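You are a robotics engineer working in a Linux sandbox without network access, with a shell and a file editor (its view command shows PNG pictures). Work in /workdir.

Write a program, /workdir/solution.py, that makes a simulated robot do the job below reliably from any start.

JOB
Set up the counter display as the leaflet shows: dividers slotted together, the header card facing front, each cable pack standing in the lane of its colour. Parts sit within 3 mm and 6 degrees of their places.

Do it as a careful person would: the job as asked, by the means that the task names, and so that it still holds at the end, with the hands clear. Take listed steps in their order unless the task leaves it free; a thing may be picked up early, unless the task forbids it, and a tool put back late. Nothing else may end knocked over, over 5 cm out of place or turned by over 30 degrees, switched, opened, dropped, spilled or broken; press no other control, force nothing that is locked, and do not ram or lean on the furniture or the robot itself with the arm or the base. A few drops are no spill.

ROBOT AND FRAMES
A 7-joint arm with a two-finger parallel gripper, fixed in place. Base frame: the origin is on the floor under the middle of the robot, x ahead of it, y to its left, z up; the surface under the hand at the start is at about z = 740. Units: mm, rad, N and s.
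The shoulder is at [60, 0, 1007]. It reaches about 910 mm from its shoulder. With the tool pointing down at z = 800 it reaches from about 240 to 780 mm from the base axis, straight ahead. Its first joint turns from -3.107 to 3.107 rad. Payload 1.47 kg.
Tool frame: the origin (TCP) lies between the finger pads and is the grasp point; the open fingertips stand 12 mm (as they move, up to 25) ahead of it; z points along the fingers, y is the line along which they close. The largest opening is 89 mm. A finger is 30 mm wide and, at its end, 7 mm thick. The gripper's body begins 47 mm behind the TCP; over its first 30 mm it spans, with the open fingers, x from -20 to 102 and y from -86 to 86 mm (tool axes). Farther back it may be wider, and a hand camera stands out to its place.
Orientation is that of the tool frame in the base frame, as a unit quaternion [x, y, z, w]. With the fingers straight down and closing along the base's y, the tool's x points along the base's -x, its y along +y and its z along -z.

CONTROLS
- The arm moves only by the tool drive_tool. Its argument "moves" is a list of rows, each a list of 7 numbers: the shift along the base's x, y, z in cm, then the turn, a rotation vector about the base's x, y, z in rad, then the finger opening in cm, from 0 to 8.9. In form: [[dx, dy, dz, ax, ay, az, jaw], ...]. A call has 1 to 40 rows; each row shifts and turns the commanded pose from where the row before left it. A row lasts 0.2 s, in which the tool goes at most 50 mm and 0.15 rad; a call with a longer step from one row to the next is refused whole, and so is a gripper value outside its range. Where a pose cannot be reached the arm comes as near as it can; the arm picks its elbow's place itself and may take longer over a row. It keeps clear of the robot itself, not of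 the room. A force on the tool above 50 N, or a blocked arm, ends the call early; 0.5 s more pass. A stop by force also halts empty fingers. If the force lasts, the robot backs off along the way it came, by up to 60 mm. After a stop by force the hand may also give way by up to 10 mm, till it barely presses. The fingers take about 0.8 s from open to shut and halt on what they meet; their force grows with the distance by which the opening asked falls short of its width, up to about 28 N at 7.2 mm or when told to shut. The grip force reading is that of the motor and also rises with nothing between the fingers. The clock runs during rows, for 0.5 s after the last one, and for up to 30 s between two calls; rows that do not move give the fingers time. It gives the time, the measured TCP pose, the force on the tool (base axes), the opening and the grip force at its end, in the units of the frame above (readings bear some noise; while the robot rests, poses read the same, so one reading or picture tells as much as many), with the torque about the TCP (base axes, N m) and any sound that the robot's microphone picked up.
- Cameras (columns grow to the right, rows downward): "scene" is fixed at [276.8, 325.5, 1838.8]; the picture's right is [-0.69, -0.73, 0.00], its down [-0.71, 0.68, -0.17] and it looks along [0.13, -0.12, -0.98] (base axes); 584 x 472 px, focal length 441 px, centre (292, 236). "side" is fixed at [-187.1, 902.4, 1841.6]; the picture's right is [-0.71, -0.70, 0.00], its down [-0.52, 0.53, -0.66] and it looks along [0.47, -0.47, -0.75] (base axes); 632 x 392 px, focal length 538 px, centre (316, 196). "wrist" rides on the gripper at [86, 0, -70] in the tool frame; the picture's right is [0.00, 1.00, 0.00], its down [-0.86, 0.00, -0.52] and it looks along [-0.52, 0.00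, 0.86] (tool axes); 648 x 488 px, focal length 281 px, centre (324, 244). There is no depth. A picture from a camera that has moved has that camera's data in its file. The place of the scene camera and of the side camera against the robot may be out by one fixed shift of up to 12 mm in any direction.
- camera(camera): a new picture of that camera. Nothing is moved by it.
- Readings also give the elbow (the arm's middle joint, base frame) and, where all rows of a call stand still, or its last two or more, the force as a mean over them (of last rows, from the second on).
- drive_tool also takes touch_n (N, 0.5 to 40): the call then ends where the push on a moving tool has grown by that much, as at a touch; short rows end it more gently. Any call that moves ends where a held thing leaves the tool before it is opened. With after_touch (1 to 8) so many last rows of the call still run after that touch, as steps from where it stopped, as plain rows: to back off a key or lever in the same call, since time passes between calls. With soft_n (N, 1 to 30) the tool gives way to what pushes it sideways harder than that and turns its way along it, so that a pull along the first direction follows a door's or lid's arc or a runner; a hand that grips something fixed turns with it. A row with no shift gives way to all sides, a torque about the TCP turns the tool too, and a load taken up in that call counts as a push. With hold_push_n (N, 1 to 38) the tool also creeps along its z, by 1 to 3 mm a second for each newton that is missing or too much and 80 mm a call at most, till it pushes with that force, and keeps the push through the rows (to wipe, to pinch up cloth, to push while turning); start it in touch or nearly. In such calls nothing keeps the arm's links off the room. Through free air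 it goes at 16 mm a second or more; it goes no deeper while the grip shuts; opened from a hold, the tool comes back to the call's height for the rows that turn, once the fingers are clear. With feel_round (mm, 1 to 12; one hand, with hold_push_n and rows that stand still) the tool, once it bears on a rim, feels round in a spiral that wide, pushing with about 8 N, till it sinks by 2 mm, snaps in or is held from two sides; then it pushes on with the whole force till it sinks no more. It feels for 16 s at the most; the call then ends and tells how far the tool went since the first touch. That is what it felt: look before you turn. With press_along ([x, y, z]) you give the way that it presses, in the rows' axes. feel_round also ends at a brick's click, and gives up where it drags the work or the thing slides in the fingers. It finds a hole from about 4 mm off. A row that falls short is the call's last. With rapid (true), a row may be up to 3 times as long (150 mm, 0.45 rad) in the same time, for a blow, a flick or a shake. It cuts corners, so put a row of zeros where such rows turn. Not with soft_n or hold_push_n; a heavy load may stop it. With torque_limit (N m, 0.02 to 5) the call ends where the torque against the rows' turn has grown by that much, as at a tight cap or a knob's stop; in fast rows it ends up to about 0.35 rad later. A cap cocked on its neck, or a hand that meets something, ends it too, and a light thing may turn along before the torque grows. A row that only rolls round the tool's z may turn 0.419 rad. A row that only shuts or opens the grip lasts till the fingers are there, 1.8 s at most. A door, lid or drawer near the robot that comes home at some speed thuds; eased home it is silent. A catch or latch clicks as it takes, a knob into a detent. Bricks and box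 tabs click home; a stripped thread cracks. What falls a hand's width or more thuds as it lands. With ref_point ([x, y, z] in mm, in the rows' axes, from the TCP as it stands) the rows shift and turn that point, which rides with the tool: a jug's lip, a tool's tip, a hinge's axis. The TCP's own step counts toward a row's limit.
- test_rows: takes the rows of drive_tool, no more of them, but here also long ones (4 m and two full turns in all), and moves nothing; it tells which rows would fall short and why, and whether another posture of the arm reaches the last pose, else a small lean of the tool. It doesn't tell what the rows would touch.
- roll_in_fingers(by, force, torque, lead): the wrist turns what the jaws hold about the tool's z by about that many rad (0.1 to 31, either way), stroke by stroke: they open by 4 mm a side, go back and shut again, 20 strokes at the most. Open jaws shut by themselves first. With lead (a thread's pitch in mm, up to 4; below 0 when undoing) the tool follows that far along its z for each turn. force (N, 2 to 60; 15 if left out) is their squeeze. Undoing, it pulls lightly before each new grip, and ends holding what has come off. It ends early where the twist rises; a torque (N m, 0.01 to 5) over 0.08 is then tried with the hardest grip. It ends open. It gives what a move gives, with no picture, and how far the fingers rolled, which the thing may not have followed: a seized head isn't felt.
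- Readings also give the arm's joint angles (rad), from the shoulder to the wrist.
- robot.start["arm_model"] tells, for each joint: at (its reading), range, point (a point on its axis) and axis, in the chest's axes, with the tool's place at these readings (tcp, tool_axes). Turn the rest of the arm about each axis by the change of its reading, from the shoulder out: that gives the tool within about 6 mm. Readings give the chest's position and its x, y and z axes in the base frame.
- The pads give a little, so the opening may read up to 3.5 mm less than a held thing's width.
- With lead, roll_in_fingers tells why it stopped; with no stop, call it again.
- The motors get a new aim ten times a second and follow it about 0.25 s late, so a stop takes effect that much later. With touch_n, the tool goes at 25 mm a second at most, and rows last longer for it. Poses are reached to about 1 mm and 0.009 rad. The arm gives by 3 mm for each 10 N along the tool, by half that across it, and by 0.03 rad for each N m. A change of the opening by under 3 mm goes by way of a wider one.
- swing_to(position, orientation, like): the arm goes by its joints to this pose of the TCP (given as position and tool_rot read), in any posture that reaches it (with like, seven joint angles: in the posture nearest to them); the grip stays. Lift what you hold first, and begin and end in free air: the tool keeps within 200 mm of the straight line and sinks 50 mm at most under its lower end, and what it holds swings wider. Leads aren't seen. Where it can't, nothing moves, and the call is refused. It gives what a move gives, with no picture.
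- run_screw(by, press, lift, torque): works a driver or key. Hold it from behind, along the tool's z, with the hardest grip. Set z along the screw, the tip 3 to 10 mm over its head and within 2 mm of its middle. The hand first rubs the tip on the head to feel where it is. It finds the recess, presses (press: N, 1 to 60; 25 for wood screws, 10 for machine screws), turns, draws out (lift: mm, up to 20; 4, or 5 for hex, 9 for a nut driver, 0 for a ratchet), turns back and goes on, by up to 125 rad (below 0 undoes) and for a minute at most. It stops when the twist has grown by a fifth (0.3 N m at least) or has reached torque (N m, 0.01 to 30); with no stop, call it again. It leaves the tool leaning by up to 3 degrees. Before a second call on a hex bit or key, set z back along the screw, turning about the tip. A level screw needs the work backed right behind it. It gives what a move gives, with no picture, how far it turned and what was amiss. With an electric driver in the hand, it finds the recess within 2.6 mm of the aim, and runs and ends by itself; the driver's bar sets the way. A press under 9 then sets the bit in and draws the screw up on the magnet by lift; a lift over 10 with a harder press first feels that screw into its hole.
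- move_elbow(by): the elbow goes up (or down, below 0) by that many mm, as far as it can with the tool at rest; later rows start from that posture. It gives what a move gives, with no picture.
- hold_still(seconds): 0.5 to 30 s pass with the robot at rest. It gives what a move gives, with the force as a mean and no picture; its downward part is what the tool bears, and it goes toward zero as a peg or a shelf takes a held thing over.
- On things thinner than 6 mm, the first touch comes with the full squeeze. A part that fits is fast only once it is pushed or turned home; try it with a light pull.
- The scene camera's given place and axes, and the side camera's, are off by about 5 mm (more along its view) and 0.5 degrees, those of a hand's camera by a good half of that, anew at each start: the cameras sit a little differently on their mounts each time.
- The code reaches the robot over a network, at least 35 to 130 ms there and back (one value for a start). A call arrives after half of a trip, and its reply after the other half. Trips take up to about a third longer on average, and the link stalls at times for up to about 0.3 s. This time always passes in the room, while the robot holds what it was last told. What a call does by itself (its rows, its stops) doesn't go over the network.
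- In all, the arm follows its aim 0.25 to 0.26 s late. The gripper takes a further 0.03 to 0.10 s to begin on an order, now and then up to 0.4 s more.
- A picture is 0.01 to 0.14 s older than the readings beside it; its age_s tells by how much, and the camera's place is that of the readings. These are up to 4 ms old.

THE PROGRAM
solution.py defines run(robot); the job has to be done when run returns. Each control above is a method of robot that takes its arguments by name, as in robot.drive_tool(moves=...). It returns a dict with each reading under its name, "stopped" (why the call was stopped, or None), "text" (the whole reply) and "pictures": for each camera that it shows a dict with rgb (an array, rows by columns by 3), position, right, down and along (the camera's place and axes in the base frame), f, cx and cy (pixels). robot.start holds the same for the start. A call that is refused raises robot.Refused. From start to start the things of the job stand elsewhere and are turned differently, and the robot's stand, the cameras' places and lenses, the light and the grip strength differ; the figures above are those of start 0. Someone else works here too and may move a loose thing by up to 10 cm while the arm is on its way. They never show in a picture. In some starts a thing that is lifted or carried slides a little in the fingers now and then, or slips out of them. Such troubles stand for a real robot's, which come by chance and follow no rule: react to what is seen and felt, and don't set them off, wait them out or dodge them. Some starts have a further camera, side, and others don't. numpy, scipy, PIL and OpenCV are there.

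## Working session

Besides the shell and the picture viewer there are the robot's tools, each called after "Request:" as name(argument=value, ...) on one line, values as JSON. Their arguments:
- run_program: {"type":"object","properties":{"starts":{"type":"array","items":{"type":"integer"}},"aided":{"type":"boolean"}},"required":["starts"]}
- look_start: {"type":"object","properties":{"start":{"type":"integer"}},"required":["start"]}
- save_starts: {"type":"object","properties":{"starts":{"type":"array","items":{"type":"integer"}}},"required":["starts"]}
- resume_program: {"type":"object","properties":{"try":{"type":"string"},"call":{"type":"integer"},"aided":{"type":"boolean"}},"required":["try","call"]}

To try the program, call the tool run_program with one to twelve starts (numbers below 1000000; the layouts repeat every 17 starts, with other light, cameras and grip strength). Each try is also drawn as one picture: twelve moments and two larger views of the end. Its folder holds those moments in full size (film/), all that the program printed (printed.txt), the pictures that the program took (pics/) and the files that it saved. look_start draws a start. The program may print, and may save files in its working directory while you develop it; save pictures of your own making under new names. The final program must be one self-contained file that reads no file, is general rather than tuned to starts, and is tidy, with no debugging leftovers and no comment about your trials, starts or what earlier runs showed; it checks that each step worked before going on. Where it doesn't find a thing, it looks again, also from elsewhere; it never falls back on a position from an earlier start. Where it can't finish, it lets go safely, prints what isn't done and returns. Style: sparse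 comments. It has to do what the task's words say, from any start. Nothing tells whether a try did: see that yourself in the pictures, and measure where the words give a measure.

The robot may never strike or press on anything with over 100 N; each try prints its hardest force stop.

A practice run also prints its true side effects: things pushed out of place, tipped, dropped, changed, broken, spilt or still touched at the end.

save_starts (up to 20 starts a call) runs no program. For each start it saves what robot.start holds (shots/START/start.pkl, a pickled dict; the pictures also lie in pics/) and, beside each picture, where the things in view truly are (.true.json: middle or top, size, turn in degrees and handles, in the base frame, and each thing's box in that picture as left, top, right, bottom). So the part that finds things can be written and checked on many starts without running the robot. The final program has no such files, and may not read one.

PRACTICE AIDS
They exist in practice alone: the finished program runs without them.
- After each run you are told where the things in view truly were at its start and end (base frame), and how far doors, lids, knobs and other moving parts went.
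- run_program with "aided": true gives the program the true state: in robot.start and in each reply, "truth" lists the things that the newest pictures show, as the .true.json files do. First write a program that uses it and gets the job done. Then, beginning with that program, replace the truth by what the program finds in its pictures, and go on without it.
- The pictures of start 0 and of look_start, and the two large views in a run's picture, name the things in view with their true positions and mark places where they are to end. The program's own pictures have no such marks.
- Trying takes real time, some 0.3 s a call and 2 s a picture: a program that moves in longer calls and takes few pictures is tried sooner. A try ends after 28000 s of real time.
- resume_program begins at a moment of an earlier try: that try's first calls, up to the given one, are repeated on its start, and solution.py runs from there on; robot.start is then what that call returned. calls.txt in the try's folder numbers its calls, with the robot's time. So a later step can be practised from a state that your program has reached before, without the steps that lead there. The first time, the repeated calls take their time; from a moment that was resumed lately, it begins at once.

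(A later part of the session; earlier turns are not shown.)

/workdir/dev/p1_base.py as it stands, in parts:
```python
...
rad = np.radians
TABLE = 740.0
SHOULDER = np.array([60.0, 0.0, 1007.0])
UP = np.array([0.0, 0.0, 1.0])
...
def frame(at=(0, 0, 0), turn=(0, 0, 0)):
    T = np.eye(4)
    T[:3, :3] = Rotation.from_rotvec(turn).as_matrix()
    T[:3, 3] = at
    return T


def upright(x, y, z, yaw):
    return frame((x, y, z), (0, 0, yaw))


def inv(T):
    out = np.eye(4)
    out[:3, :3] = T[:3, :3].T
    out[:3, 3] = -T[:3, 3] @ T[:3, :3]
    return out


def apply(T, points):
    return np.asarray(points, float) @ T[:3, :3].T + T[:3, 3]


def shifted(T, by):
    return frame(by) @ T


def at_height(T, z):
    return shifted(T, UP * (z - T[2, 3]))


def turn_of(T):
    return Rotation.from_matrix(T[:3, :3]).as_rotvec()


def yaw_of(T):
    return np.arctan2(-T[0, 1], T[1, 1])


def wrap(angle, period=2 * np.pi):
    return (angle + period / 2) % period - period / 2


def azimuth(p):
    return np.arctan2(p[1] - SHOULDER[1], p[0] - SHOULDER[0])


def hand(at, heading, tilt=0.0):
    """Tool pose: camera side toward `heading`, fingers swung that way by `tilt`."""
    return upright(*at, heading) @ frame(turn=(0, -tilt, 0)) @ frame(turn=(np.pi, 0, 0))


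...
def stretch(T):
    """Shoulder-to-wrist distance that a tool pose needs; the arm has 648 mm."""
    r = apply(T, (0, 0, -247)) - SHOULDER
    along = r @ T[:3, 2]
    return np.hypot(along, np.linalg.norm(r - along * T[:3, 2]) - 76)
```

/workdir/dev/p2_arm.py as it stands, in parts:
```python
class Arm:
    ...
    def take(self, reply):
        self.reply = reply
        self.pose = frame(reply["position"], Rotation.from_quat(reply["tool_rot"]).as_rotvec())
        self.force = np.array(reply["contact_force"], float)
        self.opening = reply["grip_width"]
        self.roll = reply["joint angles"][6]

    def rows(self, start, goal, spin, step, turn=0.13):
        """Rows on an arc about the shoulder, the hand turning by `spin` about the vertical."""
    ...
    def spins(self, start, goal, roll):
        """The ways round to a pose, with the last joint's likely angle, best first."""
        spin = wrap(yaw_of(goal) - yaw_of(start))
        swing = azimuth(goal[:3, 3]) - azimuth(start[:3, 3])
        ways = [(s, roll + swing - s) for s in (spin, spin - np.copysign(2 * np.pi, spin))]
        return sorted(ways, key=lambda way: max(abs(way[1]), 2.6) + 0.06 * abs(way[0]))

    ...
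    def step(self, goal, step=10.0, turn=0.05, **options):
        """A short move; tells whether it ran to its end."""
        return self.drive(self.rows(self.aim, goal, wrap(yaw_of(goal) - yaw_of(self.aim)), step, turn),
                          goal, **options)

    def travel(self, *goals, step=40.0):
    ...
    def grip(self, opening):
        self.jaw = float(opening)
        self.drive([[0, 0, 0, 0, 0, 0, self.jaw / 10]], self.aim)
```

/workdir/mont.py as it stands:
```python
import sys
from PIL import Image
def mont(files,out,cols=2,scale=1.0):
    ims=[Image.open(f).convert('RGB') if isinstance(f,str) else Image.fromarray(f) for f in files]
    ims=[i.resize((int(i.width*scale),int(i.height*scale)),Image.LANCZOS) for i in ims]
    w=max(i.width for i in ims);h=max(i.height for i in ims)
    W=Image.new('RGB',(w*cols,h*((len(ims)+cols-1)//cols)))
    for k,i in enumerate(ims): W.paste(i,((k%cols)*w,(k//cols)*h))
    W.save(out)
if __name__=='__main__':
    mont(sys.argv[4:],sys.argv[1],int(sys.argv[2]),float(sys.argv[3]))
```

View /tmp/m.png

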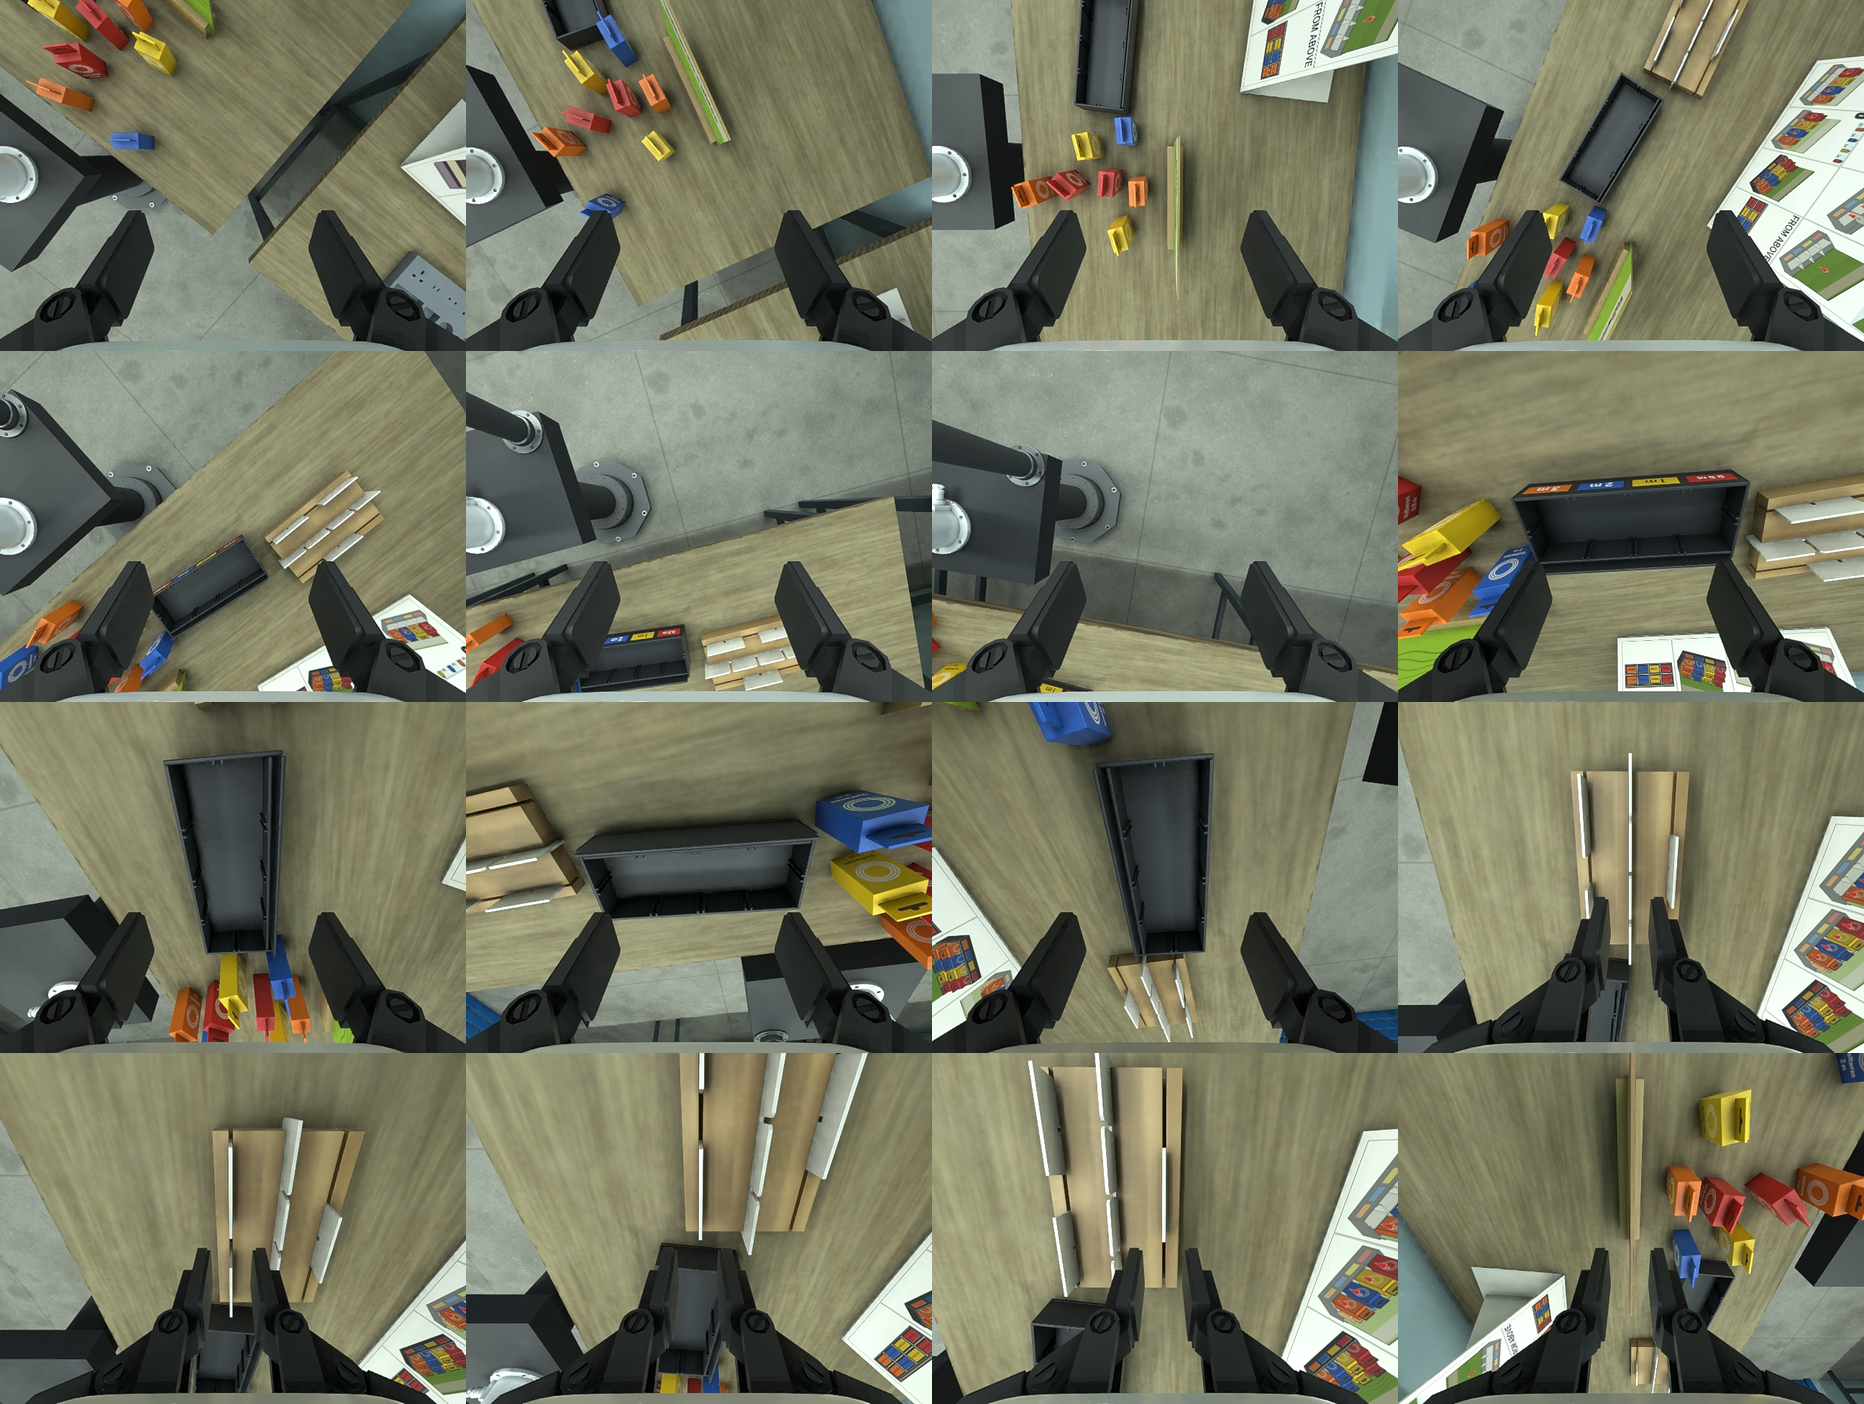

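```bash
cd /workdir; cat runs/007_start17/printed.txt runs/007_start22/printed.txt runs/007_start26/printed.txt | cut -c1-300; python - <<'E'
import pickle
for s in (17,22):
    log,T=pickle.load(open(f'runs/007_start{s}/log.pkl','rb'))
    for l in log: print(s,l['tag'],l['joints'],l['elbow'])
E
cat > dev/e5.py <<'E'
def run(robot):
    a = Arm(robot)
    w = robot.start['pictures']['wrist']
    mount = inv(a.pose) @ frame(w['position'], Rotation.from_matrix(np.array([w['right'], w['down'], w['along']]).T).as_rotvec())
    def eye(target, heading, tilt, dist):
        T = hand((0, 0, 0), heading, tilt); C = T @ mount
        return shifted(T, np.array(target) - dist * C[:3, 2] - C[:3, 3])
    def J(): print(a.reply['joint angles'], a.reply['elbow'], a.reply['clock'])
    def tryv(tag, G):
        for spin, ang in a.spins(a.aim, G, a.roll):
            r = robot.test_rows(moves=a.rows(a.aim, G, spin, 160, .9))
            print(tag, round(spin, 2), round(ang, 2), round(stretch(G)), r['text'][:500])
        try: a.travel(G); J()
        except Trouble as e: print(tag, e, a.reply['text'][:400])
    a.travel(at_height(a.pose, 1090)); J()
    az = rad(-50)
    G = eye((60 + 500 * np.cos(az), 500 * np.sin(az), TABLE), az + np.pi / 2, rad(25), 460)
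    tryv('s', G)
    q = Rotation.from_matrix(hand((0,0,0), 0)[:3,:3]).as_quat()
    r = robot.swing_to(position=[460, 0, 1090], orientation=list(map(float, q)), like=[0, -.2, 0, 1.8, 0, 1.5, 0]); a.take(r); a.aim = a.pose; print(r['text'][:600]); J()
    tryv('s', G)
    for az in rad([0, 50, 0, -50]):
        a.travel(hand((60 + 300 * np.cos(az), 300 * np.sin(az), 1000), az)); J()
    for h in rad([90, 170, -90, -170]):
        tryv('h', hand((360, 0, 1000), h))
E
cat dev/p1_base.py dev/p2_arm.py dev/e5.py > solution.py
```

```text
survey a pose is out of reach
long divider a pose is out of reach
short divider a pose is out of reach
short divider a pose is out of reach
short divider a pose is out of reach
orange cable pack the arm fell short
Traceback (most recent call last):
  File "solution.py", line 198, in run
    if 'card' in o['name']: a.travel(at_height(a.aim, 1000) if stretch(at_height(a.aim, 1000)) < 640 else hand((350, 450, 1000), yaw_of(a.aim), .3))
                            ~~~~~~~~^^^^^^^^^^^^^^^^^^^^^^^^^^^^^^^^^^^^^^^^^^^^^^^^^^^^^^^^^^^^^^^^^^^^^^^^^^^^^^^^^^^^^^^^^^^^^^^^^^^^^^^^^^^^^^^^
  File "solution.py", line 160, in travel
    raise Trouble("the arm fell short")
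<run_path>.Trouble: the arm fell short
17 survey [0.885, -0.557, -1.574, 1.588, -0.126, 1.477, -1.401] [1.8, -153.4, 1253.9]
17 survey [1.316, -0.555, -1.576, 1.592, -0.126, 1.475, -1.405] [68.1, -165.7, 1256.3]
17 survey [1.756, -0.557, -1.576, 1.59, -0.126, 1.477, -1.405] [141.5, -146.3, 1259.2]
17 survey [2.185, -0.557, -1.569, 1.595, -0.129, 1.47, -1.407] [192.6, -95.7, 1256.3]
17 survey [2.621, -0.55, -1.574, 1.593, -0.124, 1.475, -1.407] [218.9, -29.9, 1255.6]
17 survey [3.067, -0.555, -1.58, 1.588, -0.124, 1.477, -1.405] [216.2, 42.0, 1256.0]
17 stand [2.45, -0.553, -1.662, 2.056, -0.625, 1.115, -1.84] [214.1, -62.1, 1250.3]
17 stand [2.859, -0.501, -2.087, 1.817, -0.485, 1.115, -0.401] [230.5, -1.6, 1249.7]
17 stand [2.787, -0.466, -2.14, 1.829, -0.438, 1.091, 1.028] [218.4, -11.3, 1254.3]
17 stand [2.663, -0.175, -2.124, 2.089, -0.182, 0.965, 2.431] [148.6, 3.7, 1287.4]
17 header card [2.325, -0.222, -2.244, 1.782, -0.176, 1.225, 1.693] [157.1, -41.1, 1283.6]
17 cardfront [2.182, 0.248, -2.339, 2.077, 0.241, 1.169, 2.543] [69.9, 52.1, 1300.2]
17 red cable pack [2.611, 0.998, -2.567, 2.608, 0.291, 1.36, -2.073] [-116.9, 137.7, 1201.6]
17 yellow cable pack [0.99, 0.965, -1.911, 1.995, 1.096, 1.588, 1.552] [229.8, 164.8, 1189.4]
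17 orange cable pack [1.457, 1.36, -2.082, 2.128, 1.21, 1.686, 2.625] [135.8, 274.0, 1093.6]
22 survey [-0.066, 0.26, -1.183, 1.557, 0.646, 1.653, -1.955] [152.5, -54.3, 1285.0]
22 survey [0.241, 0.202, -1.011, 1.553, 0.579, 1.627, -1.915] [153.5, -21.7, 1285.0]
22 survey [0.468, 0.162, -0.754, 1.557, 0.524, 1.597, -1.876] [151.1, 4.3, 1291.6]
22 survey [0.75, 0.136, -0.569, 1.562, 0.489, 1.583, -1.843] [138.0, 34.1, 1292.5]
22 survey [0.956, 0.117, -0.314, 1.576, 0.459, 1.56, -1.831] [122.1, 58.2, 1293.9]
22 survey [1.155, 0.117, -0.058, 1.569, 0.431, 1.553, -1.808] [97.2, 79.3, 1293.8]
22 survey [1.354, 0.127, 0.202, 1.562, 0.398, 1.546, -1.789] [69.7, 88.2, 1291.6]
22 stand [1.126, 0.264, -0.03, 1.871, 0.009, 1.004, -2.306] [115.7, 117.8, 1276.3]
22 stand [1.316, 0.468, -0.276, 1.59, 0.136, 1.103, -0.822] [117.4, 167.8, 1247.5]
22 stand [1.419, 0.51, -0.534, 1.585, 0.281, 1.124, 0.559] [114.7, 175.7, 1242.8]
22 stand [1.778, 0.379, -0.887, 1.873, 0.34, 1.044, 2.059] [72.3, 146.2, 1266.3]
22 long divider [1.386, 0.979, 0.08, 0.744, 0.145, 1.267, -0.967] [103.5, 266.9, 1126.8]
22 short divider [1.459, 0.824, 0.052, 1.121, 0.18, 1.033, -0.942] [84.2, 247.2, 1166.6]
22 short divider [1.468, 0.716, -0.037, 1.241, 0.024, 1.183, -0.927] [86.3, 230.8, 1192.8]
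22 short divider [1.14, 0.915, 0.202, 1.065, 0.372, 0.965, -1.297] [160.4, 243.2, 1144.0]
22 header card [0.958, 0.719, -0.609, 1.047, 0.393, 1.48, 1.222] [212.9, 166.0, 1198.0]
22 cardfront [1.281, 0.445, -0.963, 1.517, 0.438, 1.318, 2.285] [146.3, 135.1, 1257.7]
22 red cable pack [1.255, -0.026, -0.663, 2.037, 0.113, 0.949, 2.541] [102.5, 20.1, 1299.7]
22 yellow cable pack [1.077, 0.328, -0.846, 1.721, 0.346, 1.018, 2.763] [156.7, 92.4, 1272.4]
```

Request:
run_program(starts=[17])

```text
start 17: the program ran to its end; ended at 40 s after 35 calls; force stops 0; side effects: none; picture: runs/008_start17/film.png
truly, at the start (base frame, mm): display stand middle [491.0, 271.0, 769.0], turned -85.0 degrees; long divider middle [510.0, 580.0, 770.0], turned -90.0 degrees; short divider middle [460.0, 640.0, 770.0], turned -90.0 degrees; short divider middle [460.0, 520.0, 770.0], turned -90.0 degrees; short divider middle [560.0, 580.0, 770.0], turned -90.0 degrees; header card middle [579.0, 0.0, 831.0], turned -90.0 degrees; red cable pack middle [317.0, 21.0, 791.0], turned -164.0 degrees; red cable pack middle [353.0, -83.0, 791.0], turned -96.0 degrees; yellow cable pack middle [404.0, 91.0, 791.0], turned -85.0 degrees; yellow cable pack middle [511.0, -160.0, 791.0], turned -63.0 degrees; blue cable pack middle [429.0, -54.0, 791.0], turned -71.0 degrees; blue cable pack middle [330.0, 174.0, 791.0], turned -80.0 degrees; orange cable pack middle [511.0, 29.0, 791.0], turned -105.0 degrees; orange cable pack middle [283.0, 94.0, 791.0], turned -98.0 degrees
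truly, at the end (base frame, mm): display stand middle [491.0, 271.0, 769.0], turned -85.0 degrees; long divider middle [510.0, 580.0, 770.0], turned -90.0 degrees; short divider middle [460.0, 640.0, 770.0], turned -90.0 degrees; short divider middle [460.0, 520.0, 770.0], turned -90.0 degrees; short divider middle [560.0, 580.0, 770.0], turned -90.0 degrees; header card middle [579.0, 0.0, 831.0], turned -90.0 degrees; red cable pack middle [317.0, 21.0, 791.0], turned -164.0 degrees; red cable pack middle [353.0, -83.0, 791.0], turned -96.0 degrees; yellow cable pack middle [404.0, 91.0, 791.0], turned -85.0 degrees; yellow cable pack middle [511.0, -160.0, 791.0], turned -63.0 degrees; blue cable pack middle [429.0, -54.0, 791.0], turned -71.0 degrees; blue cable pack middle [330.0, 174.0, 791.0], turned -80.0 degrees; orange cable pack middle [511.0, 29.0, 791.0], turned -105.0 degrees; orange cable pack middle [283.0, 94.0, 791.0], turned -98.0 degrees
[1.639, -0.653, -1.002, 1.915, -0.538, 1.609, -2.419] [113.3, -153.2, 1257.2] 0.9
s -2.44 -1.08 538 every row is in reach
s 3.84 -7.37 538 would fall short: row 2, 3, 4, 5 (row 2: joint 7 at its end (1 is at the shoulder); short by 76.0 mm and 0.611 rad; another posture of the arm reaches the last pose)
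[0.885, -0.569, -1.566, 1.59, -0.14, 1.478, -1.393] [0.8, -155.4, 1251.9] 6.3
clock: 8.8
position: [459.7, 0.4, 1090.0]
tool_rot: [1.0, -0.001, -0.002, 0.001]
contact_force: [0.2, -0.7, 0.2]
wrist_torque: [0.0, 0.01, 0.01]
grip_width: 88.9
grip_force: 0.1
joint angles: [0.005, -0.262, -0.003, 1.96, -0.003, 1.447, 0.005]
elbow: [34.1, -0.8, 1303.5]
chest position: [0.1, -0.0, 1007.2]
chest axes: [[1.0, 0.0001, 0.0], [-0.0001, 1.0, 0.0], [0.0, 0.0, 1.0]]
[0.005, -0.262, -0.003, 1.96, -0.003, 1.447, 0.005] [34.1, -0.8, 1303.5] 8.8
s 0.7 -1.57 538 every row is in reach
s -5.58 4.71 538 would fall short: row 6, 7 (row 6: joint 7 at its end (1 is at the shoulder); short by 20.0 mm and 0.279 rad; another posture of the arm reaches the last pose)
[-0.368, 0.168, -0.796, 1.564, 0.541, 1.597, -1.89] [126.2, -64.4, 1291.1] 12.0
[-0.129, -0.623, 0.103, 2.498, 0.061, 1.257, -0.066] [-70.0, 20.9, 1272.7] 15.2
[0.339, -0.689, 0.422, 2.489, 0.276, 1.3, -0.274] [-87.1, -27.8, 1264.6] 17.4
[-0.124, -0.62, 0.093, 2.496, 0.063, 1.258, -0.068] [-66.5, 22.1, 1276.7] 19.4
[-0.583, -0.639, -0.237, 2.498, -0.145, 1.265, 0.136] [-58.8, 63.5, 1270.9] 21.6
h 2.44 -1.43 328 every row is in reach
h -3.84 4.85 328 would fall short: row 5 (row 5: joint 2, 7 at its end (1 is at the shoulder); short by 8.0 mm and 0.122 rad; another posture of the arm reaches the last pose)
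[0.234, -0.628, -0.195, 2.492, -0.115, 1.267, -1.461] [-64.0, -36.1, 1275.6] 26.1
h 1.4 -2.86 328 every row is in reach
h -4.89 3.43 328 every row is in reach
[0.569, -0.691, -0.452, 2.48, -0.29, 1.311, -2.684] [-56.2, -100.9, 1260.1] 29.1
h -4.54 1.85 328 every row is in reach
h 1.75 -4.43 328 would fall short: row 2 (row 2: joint 2, 7 at its end (1 is at the shoulder); short by 1.0 mm and 0.14 rad; another posture of the arm reaches the last pose)
[-0.489, -0.674, 0.387, 2.489, 0.246, 1.293, 1.325] [-58.5, 83.4, 1267.4] 36.8
h -1.4 2.72 328 every row is in reach
h 4.89 -3.56 328 every row is in reach
[-0.84, -0.801, 0.641, 2.468, 0.447, 1.384, 2.52] [-38.1, 156.5, 1242.9] 39.8
```

```bash
cd /workdir
python - <<'E'
import pickle,cv2,numpy as np
from mont import mont
log,T=pickle.load(open('runs/007_start19/log.pkl','rb'))
a=log[7]['pic']['rgb'][170:300,470:648]; b=log[13]['pic']['rgb'][0:280,320:560]; c=log[12]['pic']['rgb'][80:330,290:520]; d=log[9]['pic']['rgb'][100:330,0:200]
ims=[cv2.resize(x,None,fx=s,fy=s,interpolation=cv2.INTER_CUBIC) for x,s in ((a,4.5),(b,3),(c,3.3),(d,3.6))]
mont(ims,'/tmp/m.png',2,1)
E
```

```text
(no output)
```

View /tmp/m.png

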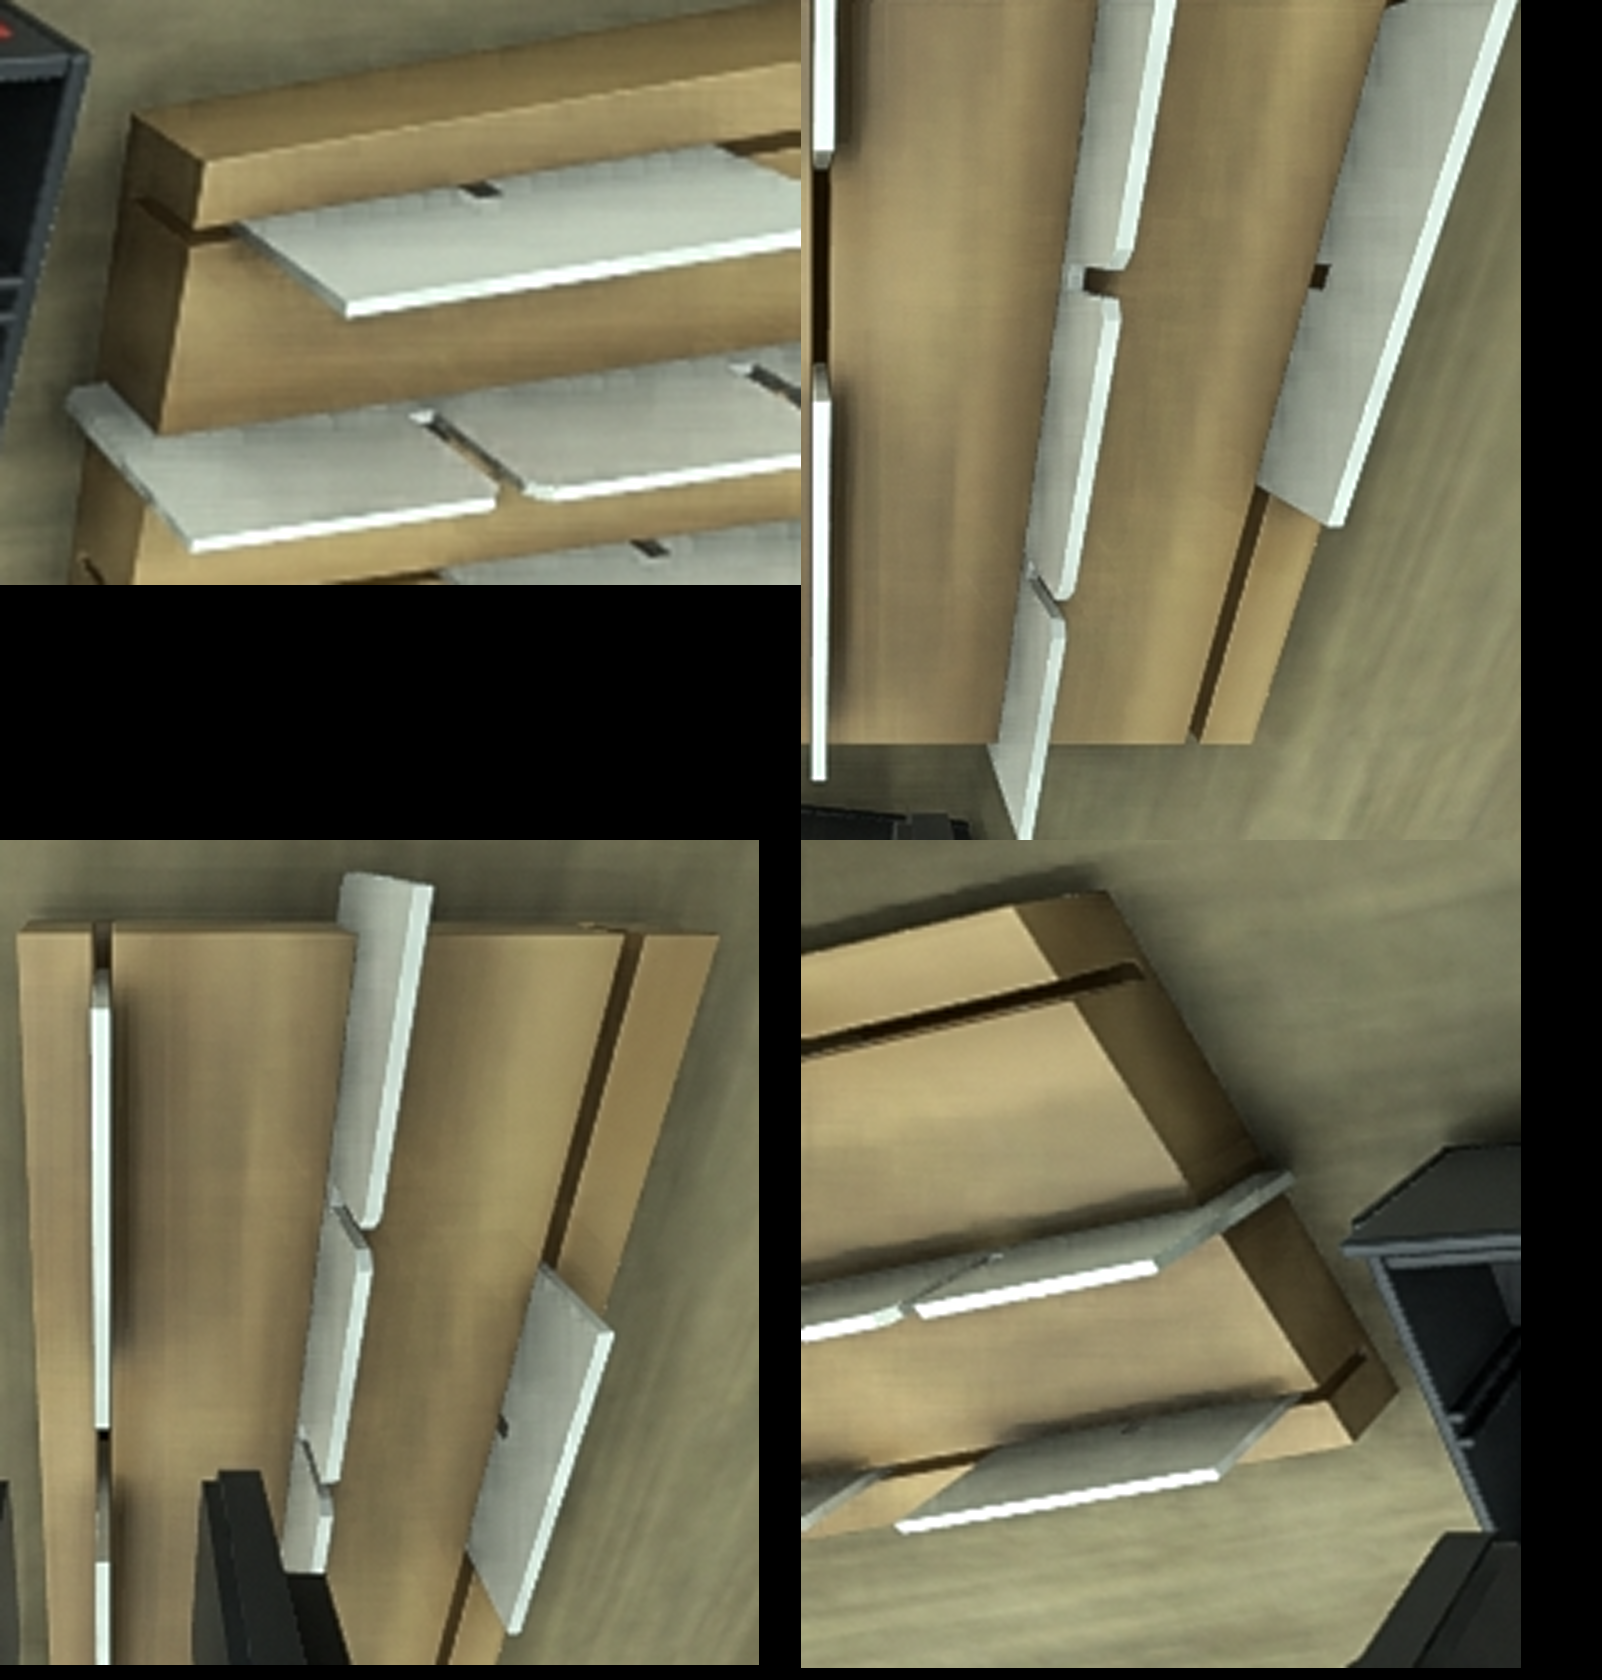

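```bash
cd /workdir; cat > dev/e6.py <<'E'
import pickle
def run(robot):
    a = Arm(robot); log = []; T = {}
    def note(tr):
        for t in tr or []:
            L = T.setdefault(t['name'], [])
            L.append(t)
    note(robot.start['truth'])
    def P(t, z=None): return upright(*t['centre'][:2], t['foot_top_z'][0] if z is None else z, rad(t['yaw']))
    def pic(tag, name=None, **kw):
        r = robot.camera(camera='wrist')
        log.append(dict(tag=tag, pic=r['pictures']['wrist'], opening=a.opening, pose=a.pose, truth=r.get('truth'), **kw))
        pickle.dump((log, T), open('log.pkl', 'wb'))
        if name:
            c = [t for t in r['truth'] if t['name'] == name]
            if c:
                t = min(c, key=lambda t: np.linalg.norm(t['centre'] - a.pose[:3, 3]))
                print('   ', tag, 'tool', apply(inv(a.pose), t['centre']).round(1), 'stand', apply(inv(S), t['centre']).round(1), t['yaw'], t['tilt'], t['foot_top_z'])
    def gate(G, z=1080):
        az = azimuth(G[:3, 3]); r = np.clip(np.hypot(*(G[:2, 3] - SHOULDER[:2])), 300, 450)
        return hand((60 + r * np.cos(az), r * np.sin(az), z), yaw_of(G) + np.pi)
    def heading(G): return np.arctan2(G[0, 1], -G[1, 1])
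    def reset(G):
        az = azimuth(G[:3, 3]); r = np.clip(np.hypot(*(G[:2, 3] - SHOULDER[:2])), 300, 450); h = heading(G)
        Q = hand((60 + r * np.cos(az), r * np.sin(az), 1050), h)
        if a.aim[2, 3] < 1040:
            az0 = azimuth(a.aim[:3, 3]); r0 = np.clip(np.hypot(*(a.aim[:2, 3] - SHOULDER[:2])), 300, 450)
            a.travel(hand((60 + r0 * np.cos(az0), r0 * np.sin(az0), 1050), heading(a.aim)))
        a.take(robot.swing_to(position=list(map(float, Q[:3, 3])), orientation=list(map(float, Rotation.from_matrix(Q[:3, :3]).as_quat())), like=[float(az), -.1, 0, 1.9, 0, 1.4, float(wrap(az - h))])); a.aim = Q
    def trim(G, n=3):
        for i in range(n):
            d = G[:3, 3] - a.pose[:3, 3]; w = turn_of(G @ inv(a.pose))
            if np.linalg.norm(d) < .5 and np.linalg.norm(w) < .004: break
            N = frame(turn=w) @ a.aim; N[:3, 3] = a.aim[:3, 3] + d
            a.step(N)
    def down(tag, dist, G, step=1.0, n=4):
        f0 = a.force.copy()
        ok = a.step(shifted(a.aim, -UP * dist), step=step, touch_n=n)
        print('   ', tag, 'ok' if ok else 'STOP', (S[:3, :3].T @ (a.pose[:3, 3] - G[:3, 3])).round(1), 'F', (S[:3, :3].T @ (a.force - f0)).round(1), 'M', (S[:3, :3].T @ a.reply['wrist_torque']).round(2), a.reply.get('sound', ''))
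        return ok
    S = P(T['display stand'][0])
    def carry(name, src, dst, grip, jaw, shut, out, lift, rise, err=(0, 0, 0)):
        G0 = src @ grip; G1 = dst @ grip
        print(name, round(stretch(G0)), round(stretch(G1)))
        reset(G0); a.jaw = jaw
        a.travel(shifted(G0, UP * 60)); pic('pre', name)
        a.step(G0, step=8, touch_n=8); trim(G0); a.grip(shut); print('    grip', a.opening, a.reply['grip_force'], a.force.round(1))
        pic('grip', name)
        a.step(shifted(a.aim, UP * lift), step=10); pic('lift', name); print('    F', a.force)
        hi = max(G0[2, 3], G1[2, 3]) + rise
        def via(G):
            Q = at_height(G, hi)
            while stretch(Q) > 640: Q = shifted(Q, -10 * np.array([np.cos(azimuth(G[:3, 3])), np.sin(azimuth(G[:3, 3])), 0]))
            return Q
        a.travel(via(G0), via(G1), step=30); pic('high', name)
        E = shifted(G1, S[:3, :3] @ err)
        H = shifted(E, UP * 62); a.travel(H); trim(H); pic('hover', name)
        ok = down('d1', 28, G1)
        if not ok: pic('stop', name); ok = down('d1b', max(1, a.pose[2, 3] - G1[2, 3] - 34), G1, n=6)
        if ok: ok = down('d2', 38, G1)
        if not ok and a.pose[2, 3] - G1[2, 3] > 3: pic('stop', name); down('d3', a.pose[2, 3] - G1[2, 3] + 3, G1, n=8)
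        pic('down', name)
        a.grip(out); pic('open', name)
        a.step(shifted(a.aim, UP * 40), step=8); a.travel(via(G1)); pic('done', name)
    def plate(name, t, dst, H, along, depth, both=True, **kw):
        src = P(t)
        if src[:3, 0] @ (src[:3, 3] - SHOULDER) < 0: side = -1
        else: side = 1
        best = None
        for tilt in rad([10, 20, 30, 40, 50]):
            e = along and -(4 + 15 * np.cos(tilt))
            g = upright(0, 0, 0, 0 if side > 0 else np.pi) @ hand((e, 0, H - depth + (15 * np.sin(tilt) - 3) * bool(along)), 0, tilt) @ frame((0, 0, -24.5))
            if stretch(shifted(src @ g, UP * 60)) < 643: break
        ds = [dst, dst @ upright(0, 0, 0, np.pi)] if both else [dst]
        dst = min(ds, key=lambda d: abs(wrap(azimuth(d[:3, 3]) - heading(d @ g))))
        carry(name, src, dst, g, 20, 0, 12, 30, 125, **kw)
    a.travel(at_height(a.pose, 1050))
    plate('long divider', T['long divider'][0], S @ frame((0, -3.85, 3.5)), 52, 0, 18)
    for t, x in zip(T['short divider'], (0, -60, 60)):
        plate('short divider', t, S @ upright(x, -3.85, 3.5, np.pi / 2), 52, 1, 16)
    plate('header card', T['header card'][0], S @ frame((0, 44.35, 3.5)), 175, 0, 24, both=False)
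    for row, y in enumerate((17.8, -25.5)):
        for c, x in (('red', -90.4), ('blue', 30), ('yellow', -30), ('orange', 90.4)):
            name = c + ' cable pack'; src = P(T[name][row]); dst = S @ frame((x, y, 3.5))
            if src[:3, 1] @ (src[:3, 3] - SHOULDER) > 0: pass
            else: src = src @ upright(0, 0, 0, np.pi)
            if c in ('red', 'blue'):
                g = hand((0, 0, 82 - 14), -np.pi / 2, rad(-12)) @ frame((0, 0, -23)); carry(name, src, dst, g, 62, 38, 54, 30, 125)
            else:
                g = hand((0, 0, 82 + 5), -np.pi / 2, rad(-12)) @ frame((0, 0, -24)); carry(name, src, dst, g, 54, 28, 44, 30, 125)
E
cat dev/p1_base.py dev/p2_arm.py dev/e6.py > solution.py; python - <<'E'
import pickle
for s in (19,):
    log,T=pickle.load(open(f'/workdir/runs/007_start{s}/log.pkl','rb'))
    for k in T: print(T[k][0])
E
```

```text
{'name': 'display stand', 'centre': [444.0, 258.0, 769.0], 'size': [248.0, 100.0, 58.0], 'yaw': -97.0, 'tilt': 0, 'foot_top_z': [740.0, 798.0]}
{'name': 'long divider', 'centre': [510.0, 530.0, 770.0], 'size': [239.0, 3.0, 52.0], 'yaw': -90.0, 'tilt': 0, 'foot_top_z': [744.0, 796.0]}
{'name': 'short divider', 'centre': [460.0, 590.0, 770.0], 'size': [83.0, 3.0, 52.0], 'yaw': -90.0, 'tilt': 0, 'foot_top_z': [744.0, 796.0]}
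{'name': 'header card', 'centre': [579.0, -50.0, 831.0], 'size': [239.0, 3.0, 175.0], 'yaw': -90.0, 'tilt': 1, 'foot_top_z': [744.0, 919.0]}
{'name': 'red cable pack', 'centre': [447.0, -12.0, 791.0], 'size': [48.0, 30.0, 102.0], 'yaw': -97.0, 'tilt': 0, 'foot_top_z': [740.0, 842.0]}
{'name': 'yellow cable pack', 'centre': [406.0, 59.0, 791.0], 'size': [48.0, 30.0, 102.0], 'yaw': -79.0, 'tilt': 0, 'foot_top_z': [740.0, 842.0]}
{'name': 'blue cable pack', 'centre': [307.0, -187.0, 791.0], 'size': [48.0, 30.0, 102.0], 'yaw': -51.0, 'tilt': 0, 'foot_top_z': [740.0, 842.0]}
{'name': 'orange cable pack', 'centre': [505.0, -30.0, 791.0], 'size': [48.0, 30.0, 102.0], 'yaw': -89.0, 'tilt': 0, 'foot_top_z': [740.0, 842.0]}
{'name': 'leaflet', 'centre': [839.0, 374.0, 873.0], 'size': [420.0, 193.0, 265.0], 'yaw': -96.0, 'tilt': 0, 'foot_top_z': [740.0, 1005.0]}
```

Request:
run_program(starts=[19], aided=true)

```text
start 19: the program ran to its end; ended at 553 s after 451 calls; force stops 0; side effects: none; picture: runs/009_start19/film.png
truly, at the start (base frame, mm): display stand middle [444.0, 258.0, 769.0], turned -97.0 degrees; long divider middle [510.0, 530.0, 770.0], turned -90.0 degrees; short divider middle [460.0, 590.0, 770.0], turned -90.0 degrees; short divider middle [460.0, 470.0, 770.0], turned -90.0 degrees; short divider middle [560.0, 530.0, 770.0], turned -90.0 degrees; header card middle [579.0, -50.0, 831.0], turned -90.0 degrees; red cable pack middle [447.0, -12.0, 791.0], turned -97.0 degrees; red cable pack middle [364.0, -17.0, 791.0], turned -44.0 degrees; yellow cable pack middle [406.0, 59.0, 791.0], turned -79.0 degrees; yellow cable pack middle [467.0, -122.0, 791.0], turned -75.0 degrees; blue cable pack middle [307.0, -187.0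, 791.0], turned -51.0 degrees; blue cable pack middle [483.0, 88.0, 791.0], turned -86.0 degrees; orange cable pack middle [505.0, -30.0, 791.0], turned -89.0 degrees; orange cable pack middle [294.0, -32.0, 791.0], turned -72.0 degrees
truly, at the end (base frame, mm): display stand middle [349.0, 302.0, 769.0], turned -94.0 degrees; long divider middle [345.0, 302.0, 770.0], turned -94.0 degrees; short divider middle [345.0, 302.0, 770.0], turned 176.0 degrees; short divider middle [346.0, 361.0, 798.0], turned 176.0 degrees; short divider middle [343.0, 242.0, 809.0], turned 176.0 degrees; header card middle [391.0, 300.0, 831.0], turned -94.0 degrees; red cable pack middle [473.0, 345.0, 791.0], turned -97.0 degrees; red cable pack middle [424.0, 277.0, 764.0], turned -22.0 degrees; yellow cable pack middle [465.0, 285.0, 791.0], turned -97.0 degrees; yellow cable pack middle [423.0, 293.0, 839.0], turned -98.0 degrees; blue cable pack middle [460.0, 227.0, 791.0], turned -97.0 degrees; blue cable pack middle [422.0, 161.0, 764.0], turned -2.0 degrees; orange cable pack middle [453.0, 166.0, 791.0], turned -93.0 degrees; orange cable pack middle [401.0, 172.0, 839.0], turned -97.0 degrees
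 [-1.1  0.2  1.5] M [0.04 0.06 0.03] 
    down tool [ 2.6  0.3 39.6] stand [ 31.2 -24.4  99. ] -96.0 0 [788.0, 890.0]
    open tool [ 3.4 -2.7 40.4] stand [ 34.3 -25.   98. ] -96.0 2 [786.0, 890.0]
    done tool [-1.270e+01 -1.000e-01  1.751e+02] stand [28.8 19.7 51. ] -97.0 0 [740.0, 842.0]
yellow cable pack 312 361
    pre tool [ 20.2   0.6 120.5] stand [374.4  69.1  51. ] -75.0 0 [740.0, 842.0]
    grip 39.4 27.4 [-0.3  0.4  0.2]
    grip tool [ 7.2  0.8 59.6] stand [374.4  69.1  51. ] -75.0 1 [740.0, 843.0]
    lift tool [ 6.8  1.1 59.2] stand [374.4  69.1  81. ] -75.0 1 [770.0, 872.0]
    F [-0.7  0.  -1. ]
    high tool [ 6.7  0.6 59.3] stand [-31.2 -25.  179. ] -98.0 1 [867.0, 970.0]
    hover tool [ 7.1  0.5 59.1] stand [-31.2 -25.  117. ] -98.0 1 [805.0, 908.0]
    d1 STOP [-1.8 -0.1 44.8] F [-0.8  0.3  1.9] M [-0.01 -0.04 -0.02] 
    stop tool [ 7.3  0.4 59.6] stand [-32.2 -25.1  99. ] -98.0 1 [788.0, 891.0]
    d1b STOP [-2.1 -0.2 44.6] F [0.9 0.5 1.6] M [ 0.02 -0.04 -0.01] 
    stop tool [ 7.2  0.1 59.4] stand [-32.2 -25.1  99. ] -98.0 1 [788.0, 891.0]
    d3 STOP [-2.2 -0.6 44.5] F [-1.8 -0.8 -0.7] M [0.01 0.   0.02] 
    down tool [ 6.9  0.4 59.4] stand [-32.2 -25.1  99. ] -98.0 0 [788.0, 890.0]
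    open tool [ 6.6  0.7 58.6] stand [-32.2 -25.1  99. ] -98.0 0 [788.0, 890.0]
    done tool [ 23.    1.8 137.4] stand [-32.2 -25.1  99. ] -98.0 0 [788.0, 890.0]
orange cable pack 133 278
    pre tool [ 20.3  -1.9 116.1] stand [ 306.1 -113.5   51. ] -72.0 0 [740.0, 842.0]
    grip 39.2 27.5 [ 0.3 -0.2  0.5]
    grip tool [ 7.2 -0.3 58.5] stand [ 306.1 -113.5   51. ] -72.0 0 [740.0, 842.0]
    lift tool [ 7.  -0.2 58.4] stand [ 307.1 -113.4   81. ] -72.0 0 [770.0, 872.0]
    F [-0.9 -0.7  0.2]
    high tool [ 7.6  0.2 58.3] stand [ 90.9 -26.1 181. ] -98.0 0 [870.0, 972.0]
    hover tool [ 6.9 -0.4 58.1] stand [ 89.7 -25.3 117. ] -97.0 0 [805.0, 908.0]
    d1 STOP [-0.5  0.2 43.7] F [-0.5 -0.4  3.3] M [ 0.02 -0.06 -0.02] 
    stop tool [ 7.1 -0.  58.5] stand [ 89.7 -25.3  99. ] -97.0 0 [788.0, 890.0]
    d1b STOP [-0.5  0.4 43.7] F [0.1 0.4 0.3] M [-0.03 -0.02 -0.05] 
    stop tool [ 7.4  0.  58.4] stand [ 89.7 -25.3  99. ] -97.0 0 [788.0, 890.0]
    d3 STOP [-0.1  0.3 43.6] F [0.4 0.  0.5] M [ 0.06 -0.    0.01] 
    down tool [ 7.3  0.3 58.4] stand [ 89.7 -25.3  99. ] -97.0 0 [788.0, 890.0]
    open tool [12.9 -0.7 57.3] stand [ 90.6 -32.2  99. ] -97.0 7 [786.0, 891.0]
    done tool [ 29.5   0.7 137.2] stand [ 90.6 -32.2  99. ] -97.0 7 [786.0, 891.0]
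```

```bash
cd /workdir; head -75 runs/009_start19/printed.txt | cut -c1-150
```

```text
long divider 585 356
    pre tool [-13.1  -1.2  92.1] stand [-278.    32.4   30. ] -90.0 0 [744.0, 796.0]
    grip 2.8 25.0 [ 0.5 -1.2 -0.7]
    grip tool [-1.5 -0.2 31.8] stand [-278.    32.4   30. ] -90.0 0 [744.0, 796.0]
    lift tool [-1.3 -0.1 31.1] stand [-277.    32.5   61. ] -90.0 0 [774.0, 827.0]
    F [-0.4 -0.1 -0.7]
    high tool [-1.6 -0.  31.5] stand [  0.5  -4.  156. ] -97.0 0 [870.0, 923.0]
    hover tool [-2.  -0.3 31.5] stand [ 0.6 -5.  91. ] -97.0 0 [805.0, 857.0]
    d1 ok [ 0.6 -1.2 34. ] F [ 0.7  0.5 -0.3] M [ 0.02 -0.01  0.07] 
    d2 STOP [ 0.4 -0.7 -0.1] F [ 0.3 -0.3  0.7] M [0.02 0.03 0.  ] 
    down tool [-1.5 -0.4 31.7] stand [ 0.6 -5.  30. ] -97.0 0 [744.0, 796.0]
    open tool [-1.5 -0.3 31.6] stand [ 0.6 -5.  30. ] -97.0 0 [744.0, 796.0]
    done tool [-24.9  -0.5 156.4] stand [ 0.6 -5.  30. ] -97.0 0 [744.0, 796.0]
short divider 585 338
    pre tool [ 6.3  0.  98. ] stand [-331.5  -24.6   30. ] -90.0 0 [744.0, 796.0]
    grip 2.9 25.0 [0.2 1.4 0.5]
    grip tool [17.5 -0.1 36.3] stand [-331.5  -24.6   30. ] -90.0 0 [744.0, 796.0]
    lift tool [17.5  0.  36.6] stand [-331.6  -23.6   61. ] -90.0 0 [775.0, 827.0]
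    F [ 0.6 -0.7  0. ]
    high tool [17.5 -0.2 36.5] stand [ -0.5  -4.1 156. ] 173.0 0 [870.0, 922.0]
    hover tool [17.3  0.3 36.7] stand [ 1.4 -2.9 93. ] 173.0 0 [807.0, 859.0]
    d1 STOP [ 0.6 -0.4 37.3] F [-0.1 -0.5 -1.3] M [-0.02 -0.   -0.03] 
    stop tool [17.3 -0.3 36. ] stand [ 0.5 -4.  68. ] 173.0 0 [781.0, 834.0]
    d1b ok [ 1.2 -0.6 34.1] F [-0.7  0.2 -0.4] M [-0.07  0.05  0.04] 
    d2 STOP [ 0.9 -0.8 -0.4] F [-0.5 -1.3  1.4] M [ 0.   -0.02 -0.03] 
    down tool [17.6  0.4 36.6] stand [ 1.5 -3.8 30. ] 173.0 0 [744.0, 796.0]
    open tool [17.8  0.6 36.3] stand [ 1.5 -3.8 30. ] 173.0 0 [744.0, 796.0]
    done tool [ -4.7  -0.3 159.6] stand [ 1.5 -3.8 30. ] 173.0 0 [744.0, 796.0]
short divider 494 384
    pre tool [ 5.8 -1.2 97.1] stand [-212.4  -10.    30. ] -90.0 0 [744.0, 796.0]
    grip 2.7 24.9 [-0.3  0.  -0.1]
    grip tool [16.1 -0.4 37. ] stand [-212.4  -10.    30. ] -90.0 0 [744.0, 796.0]
    lift tool [16.5 -0.5 37.3] stand [-211.4   -9.8   60. ] -90.0 0 [774.0, 826.0]
    F [-0.7  0.5  0. ]
    high tool [16.4 -0.7 37.1] stand [-61.   -3.5 155. ] 173.0 0 [869.0, 921.0]
    hover tool [15.9 -0.3 37.2] stand [-60.9  -4.5  92. ] 173.0 0 [806.0, 858.0]
    d1 STOP [-0.8  0.8 41. ] F [0.6 0.5 0.8] M [ 0.   -0.01  0.01] 
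    stop tool [16.5 -0.2 36.6] stand [-61.   -3.5  71. ] 173.0 0 [785.0, 837.0]
    d1b STOP [-0.8  0.8 41. ] F [-0.9 -0.1  0.4] M [-0.    0.01 -0.01] 
    stop tool [16.5 -0.2 36.6] stand [-61.   -3.5  71. ] 173.0 0 [785.0, 837.0]
    d3 STOP [-0.8  0.6 41. ] F [ 0.6  0.6 -0.5] M [ 0.01 -0.04 -0.01] 
    down tool [16.6 -0.2 36.7] stand [-61.   -3.5  71. ] 173.0 0 [784.0, 837.0]
    open tool [18.1 -0.9 36.8] stand [-61.   -3.5  71. ] 173.0 0 [784.0, 837.0]
    done tool [  3.5  -2.  121.1] stand [-61.   -3.5  71. ] 173.0 0 [784.0, 837.0]
short divider 608 297
    pre tool [ 7.5 -1.  94.1] stand [-284.1   82.    30. ] -90.0 0 [744.0, 796.0]
    grip 2.7 24.5 [ 0.4  0.5 -0.7]
    grip tool [16.8  0.2 37.6] stand [-284.1   82.    30. ] -90.0 0 [744.0, 796.0]
    lift tool [17.3 -0.2 37.1] stand [-285.    80.9   60. ] -90.0 0 [774.0, 826.0]
    F [ 0.3  0.9 -0.7]
    high tool [17.3  0.2 37.9] stand [ 62.1  -5.5 156. ] 173.0 0 [870.0, 922.0]
    hover tool [17.1 -0.2 37.3] stand [59.9 -3.7 92. ] 173.0 0 [806.0, 858.0]
    d1 STOP [-0.4  1.8 39.3] F [1.8 0.  0.7] M [-0.01  0.02  0.01] 
    stop tool [17.1 -0.1 37.1] stand [59.7 -1.7 69. ] 173.0 1 [782.0, 835.0]
    d1b STOP [-0.3  1.6 39.4] F [0.4 1.1 0.5] M [-0.03 -0.02  0.02] 
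    stop tool [17.3 -0.1 37.2] stand [59.7 -1.7 69. ] 173.0 0 [783.0, 835.0]
    d3 STOP [-0.1  1.3 39.5] F [-0.8 -0.5 -0.4] M [ 0.   -0.01 -0.02] 
    down tool [16.6 -0.2 37.2] stand [59.8 -2.7 69. ] 173.0 0 [782.0, 835.0]
    open tool [16.7 -0.2 37.1] stand [59.8 -2.7 69. ] 173.0 0 [782.0, 835.0]
    done tool [  3.6   0.3 121. ] stand [59.8 -2.7 69. ] 173.0 0 [782.0, 835.0]
header card 469 480
    pre tool [-21.1   0.8 147.3] stand [289.3 171.5  91. ] -90.0 1 [744.0, 919.0]
    grip 3.1 25.1 [ 0.4 -0.6 -0.3]
    grip tool [-10.2  -0.5  87.5] stand [289.1 172.5  92. ] -90.0 0 [744.0, 919.0]
    lift tool [-10.7  -0.5  87.9] stand [289.1 172.5 122. ] -90.0 0 [774.0, 949.0]
    F [ 0.9 -0.5 -0.6]
    high tool [-10.6   0.5  88.2] stand [  0.6  44.4 215. ] -97.0 0 [867.0, 1043.0]
    hover tool [-10.1  -0.2  88.6] stand [  0.6  44.4 152. ] -97.0 0 [804.0, 981.0]
    d1 STOP [-0.3  0.5 53.6] F [0.8 0.1 0.1] M [ 0.    0.   -0.02] 
    stop tool [-10.4  -0.6  87.7] stand [  0.5  45.4 144. ] -97.0 0 [796.0, 972.0]
    d1b STOP [-0.5  1.4 54. ] F [0.2 0.1 0.6] M [-0.04  0.01 -0.02] 
    stop tool [-10.3   0.4  88.2] stand [  0.5  45.4 144. ] -97.0 0 [796.0, 972.0]
    d3 STOP [0.1 1.2 1.5] F [0.9 0.2 0.4] M [-0.02  0.01 -0.01] 
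    down tool [-10.5  -0.2  88.6] stand [ 0.5 45.4 91. ] -97.0 0 [744.0, 919.0]
    open tool [-11.1   2.9  88.4] stand [-0.2 42.3 91. ] -97.0 1 [744.0, 919.0]
```

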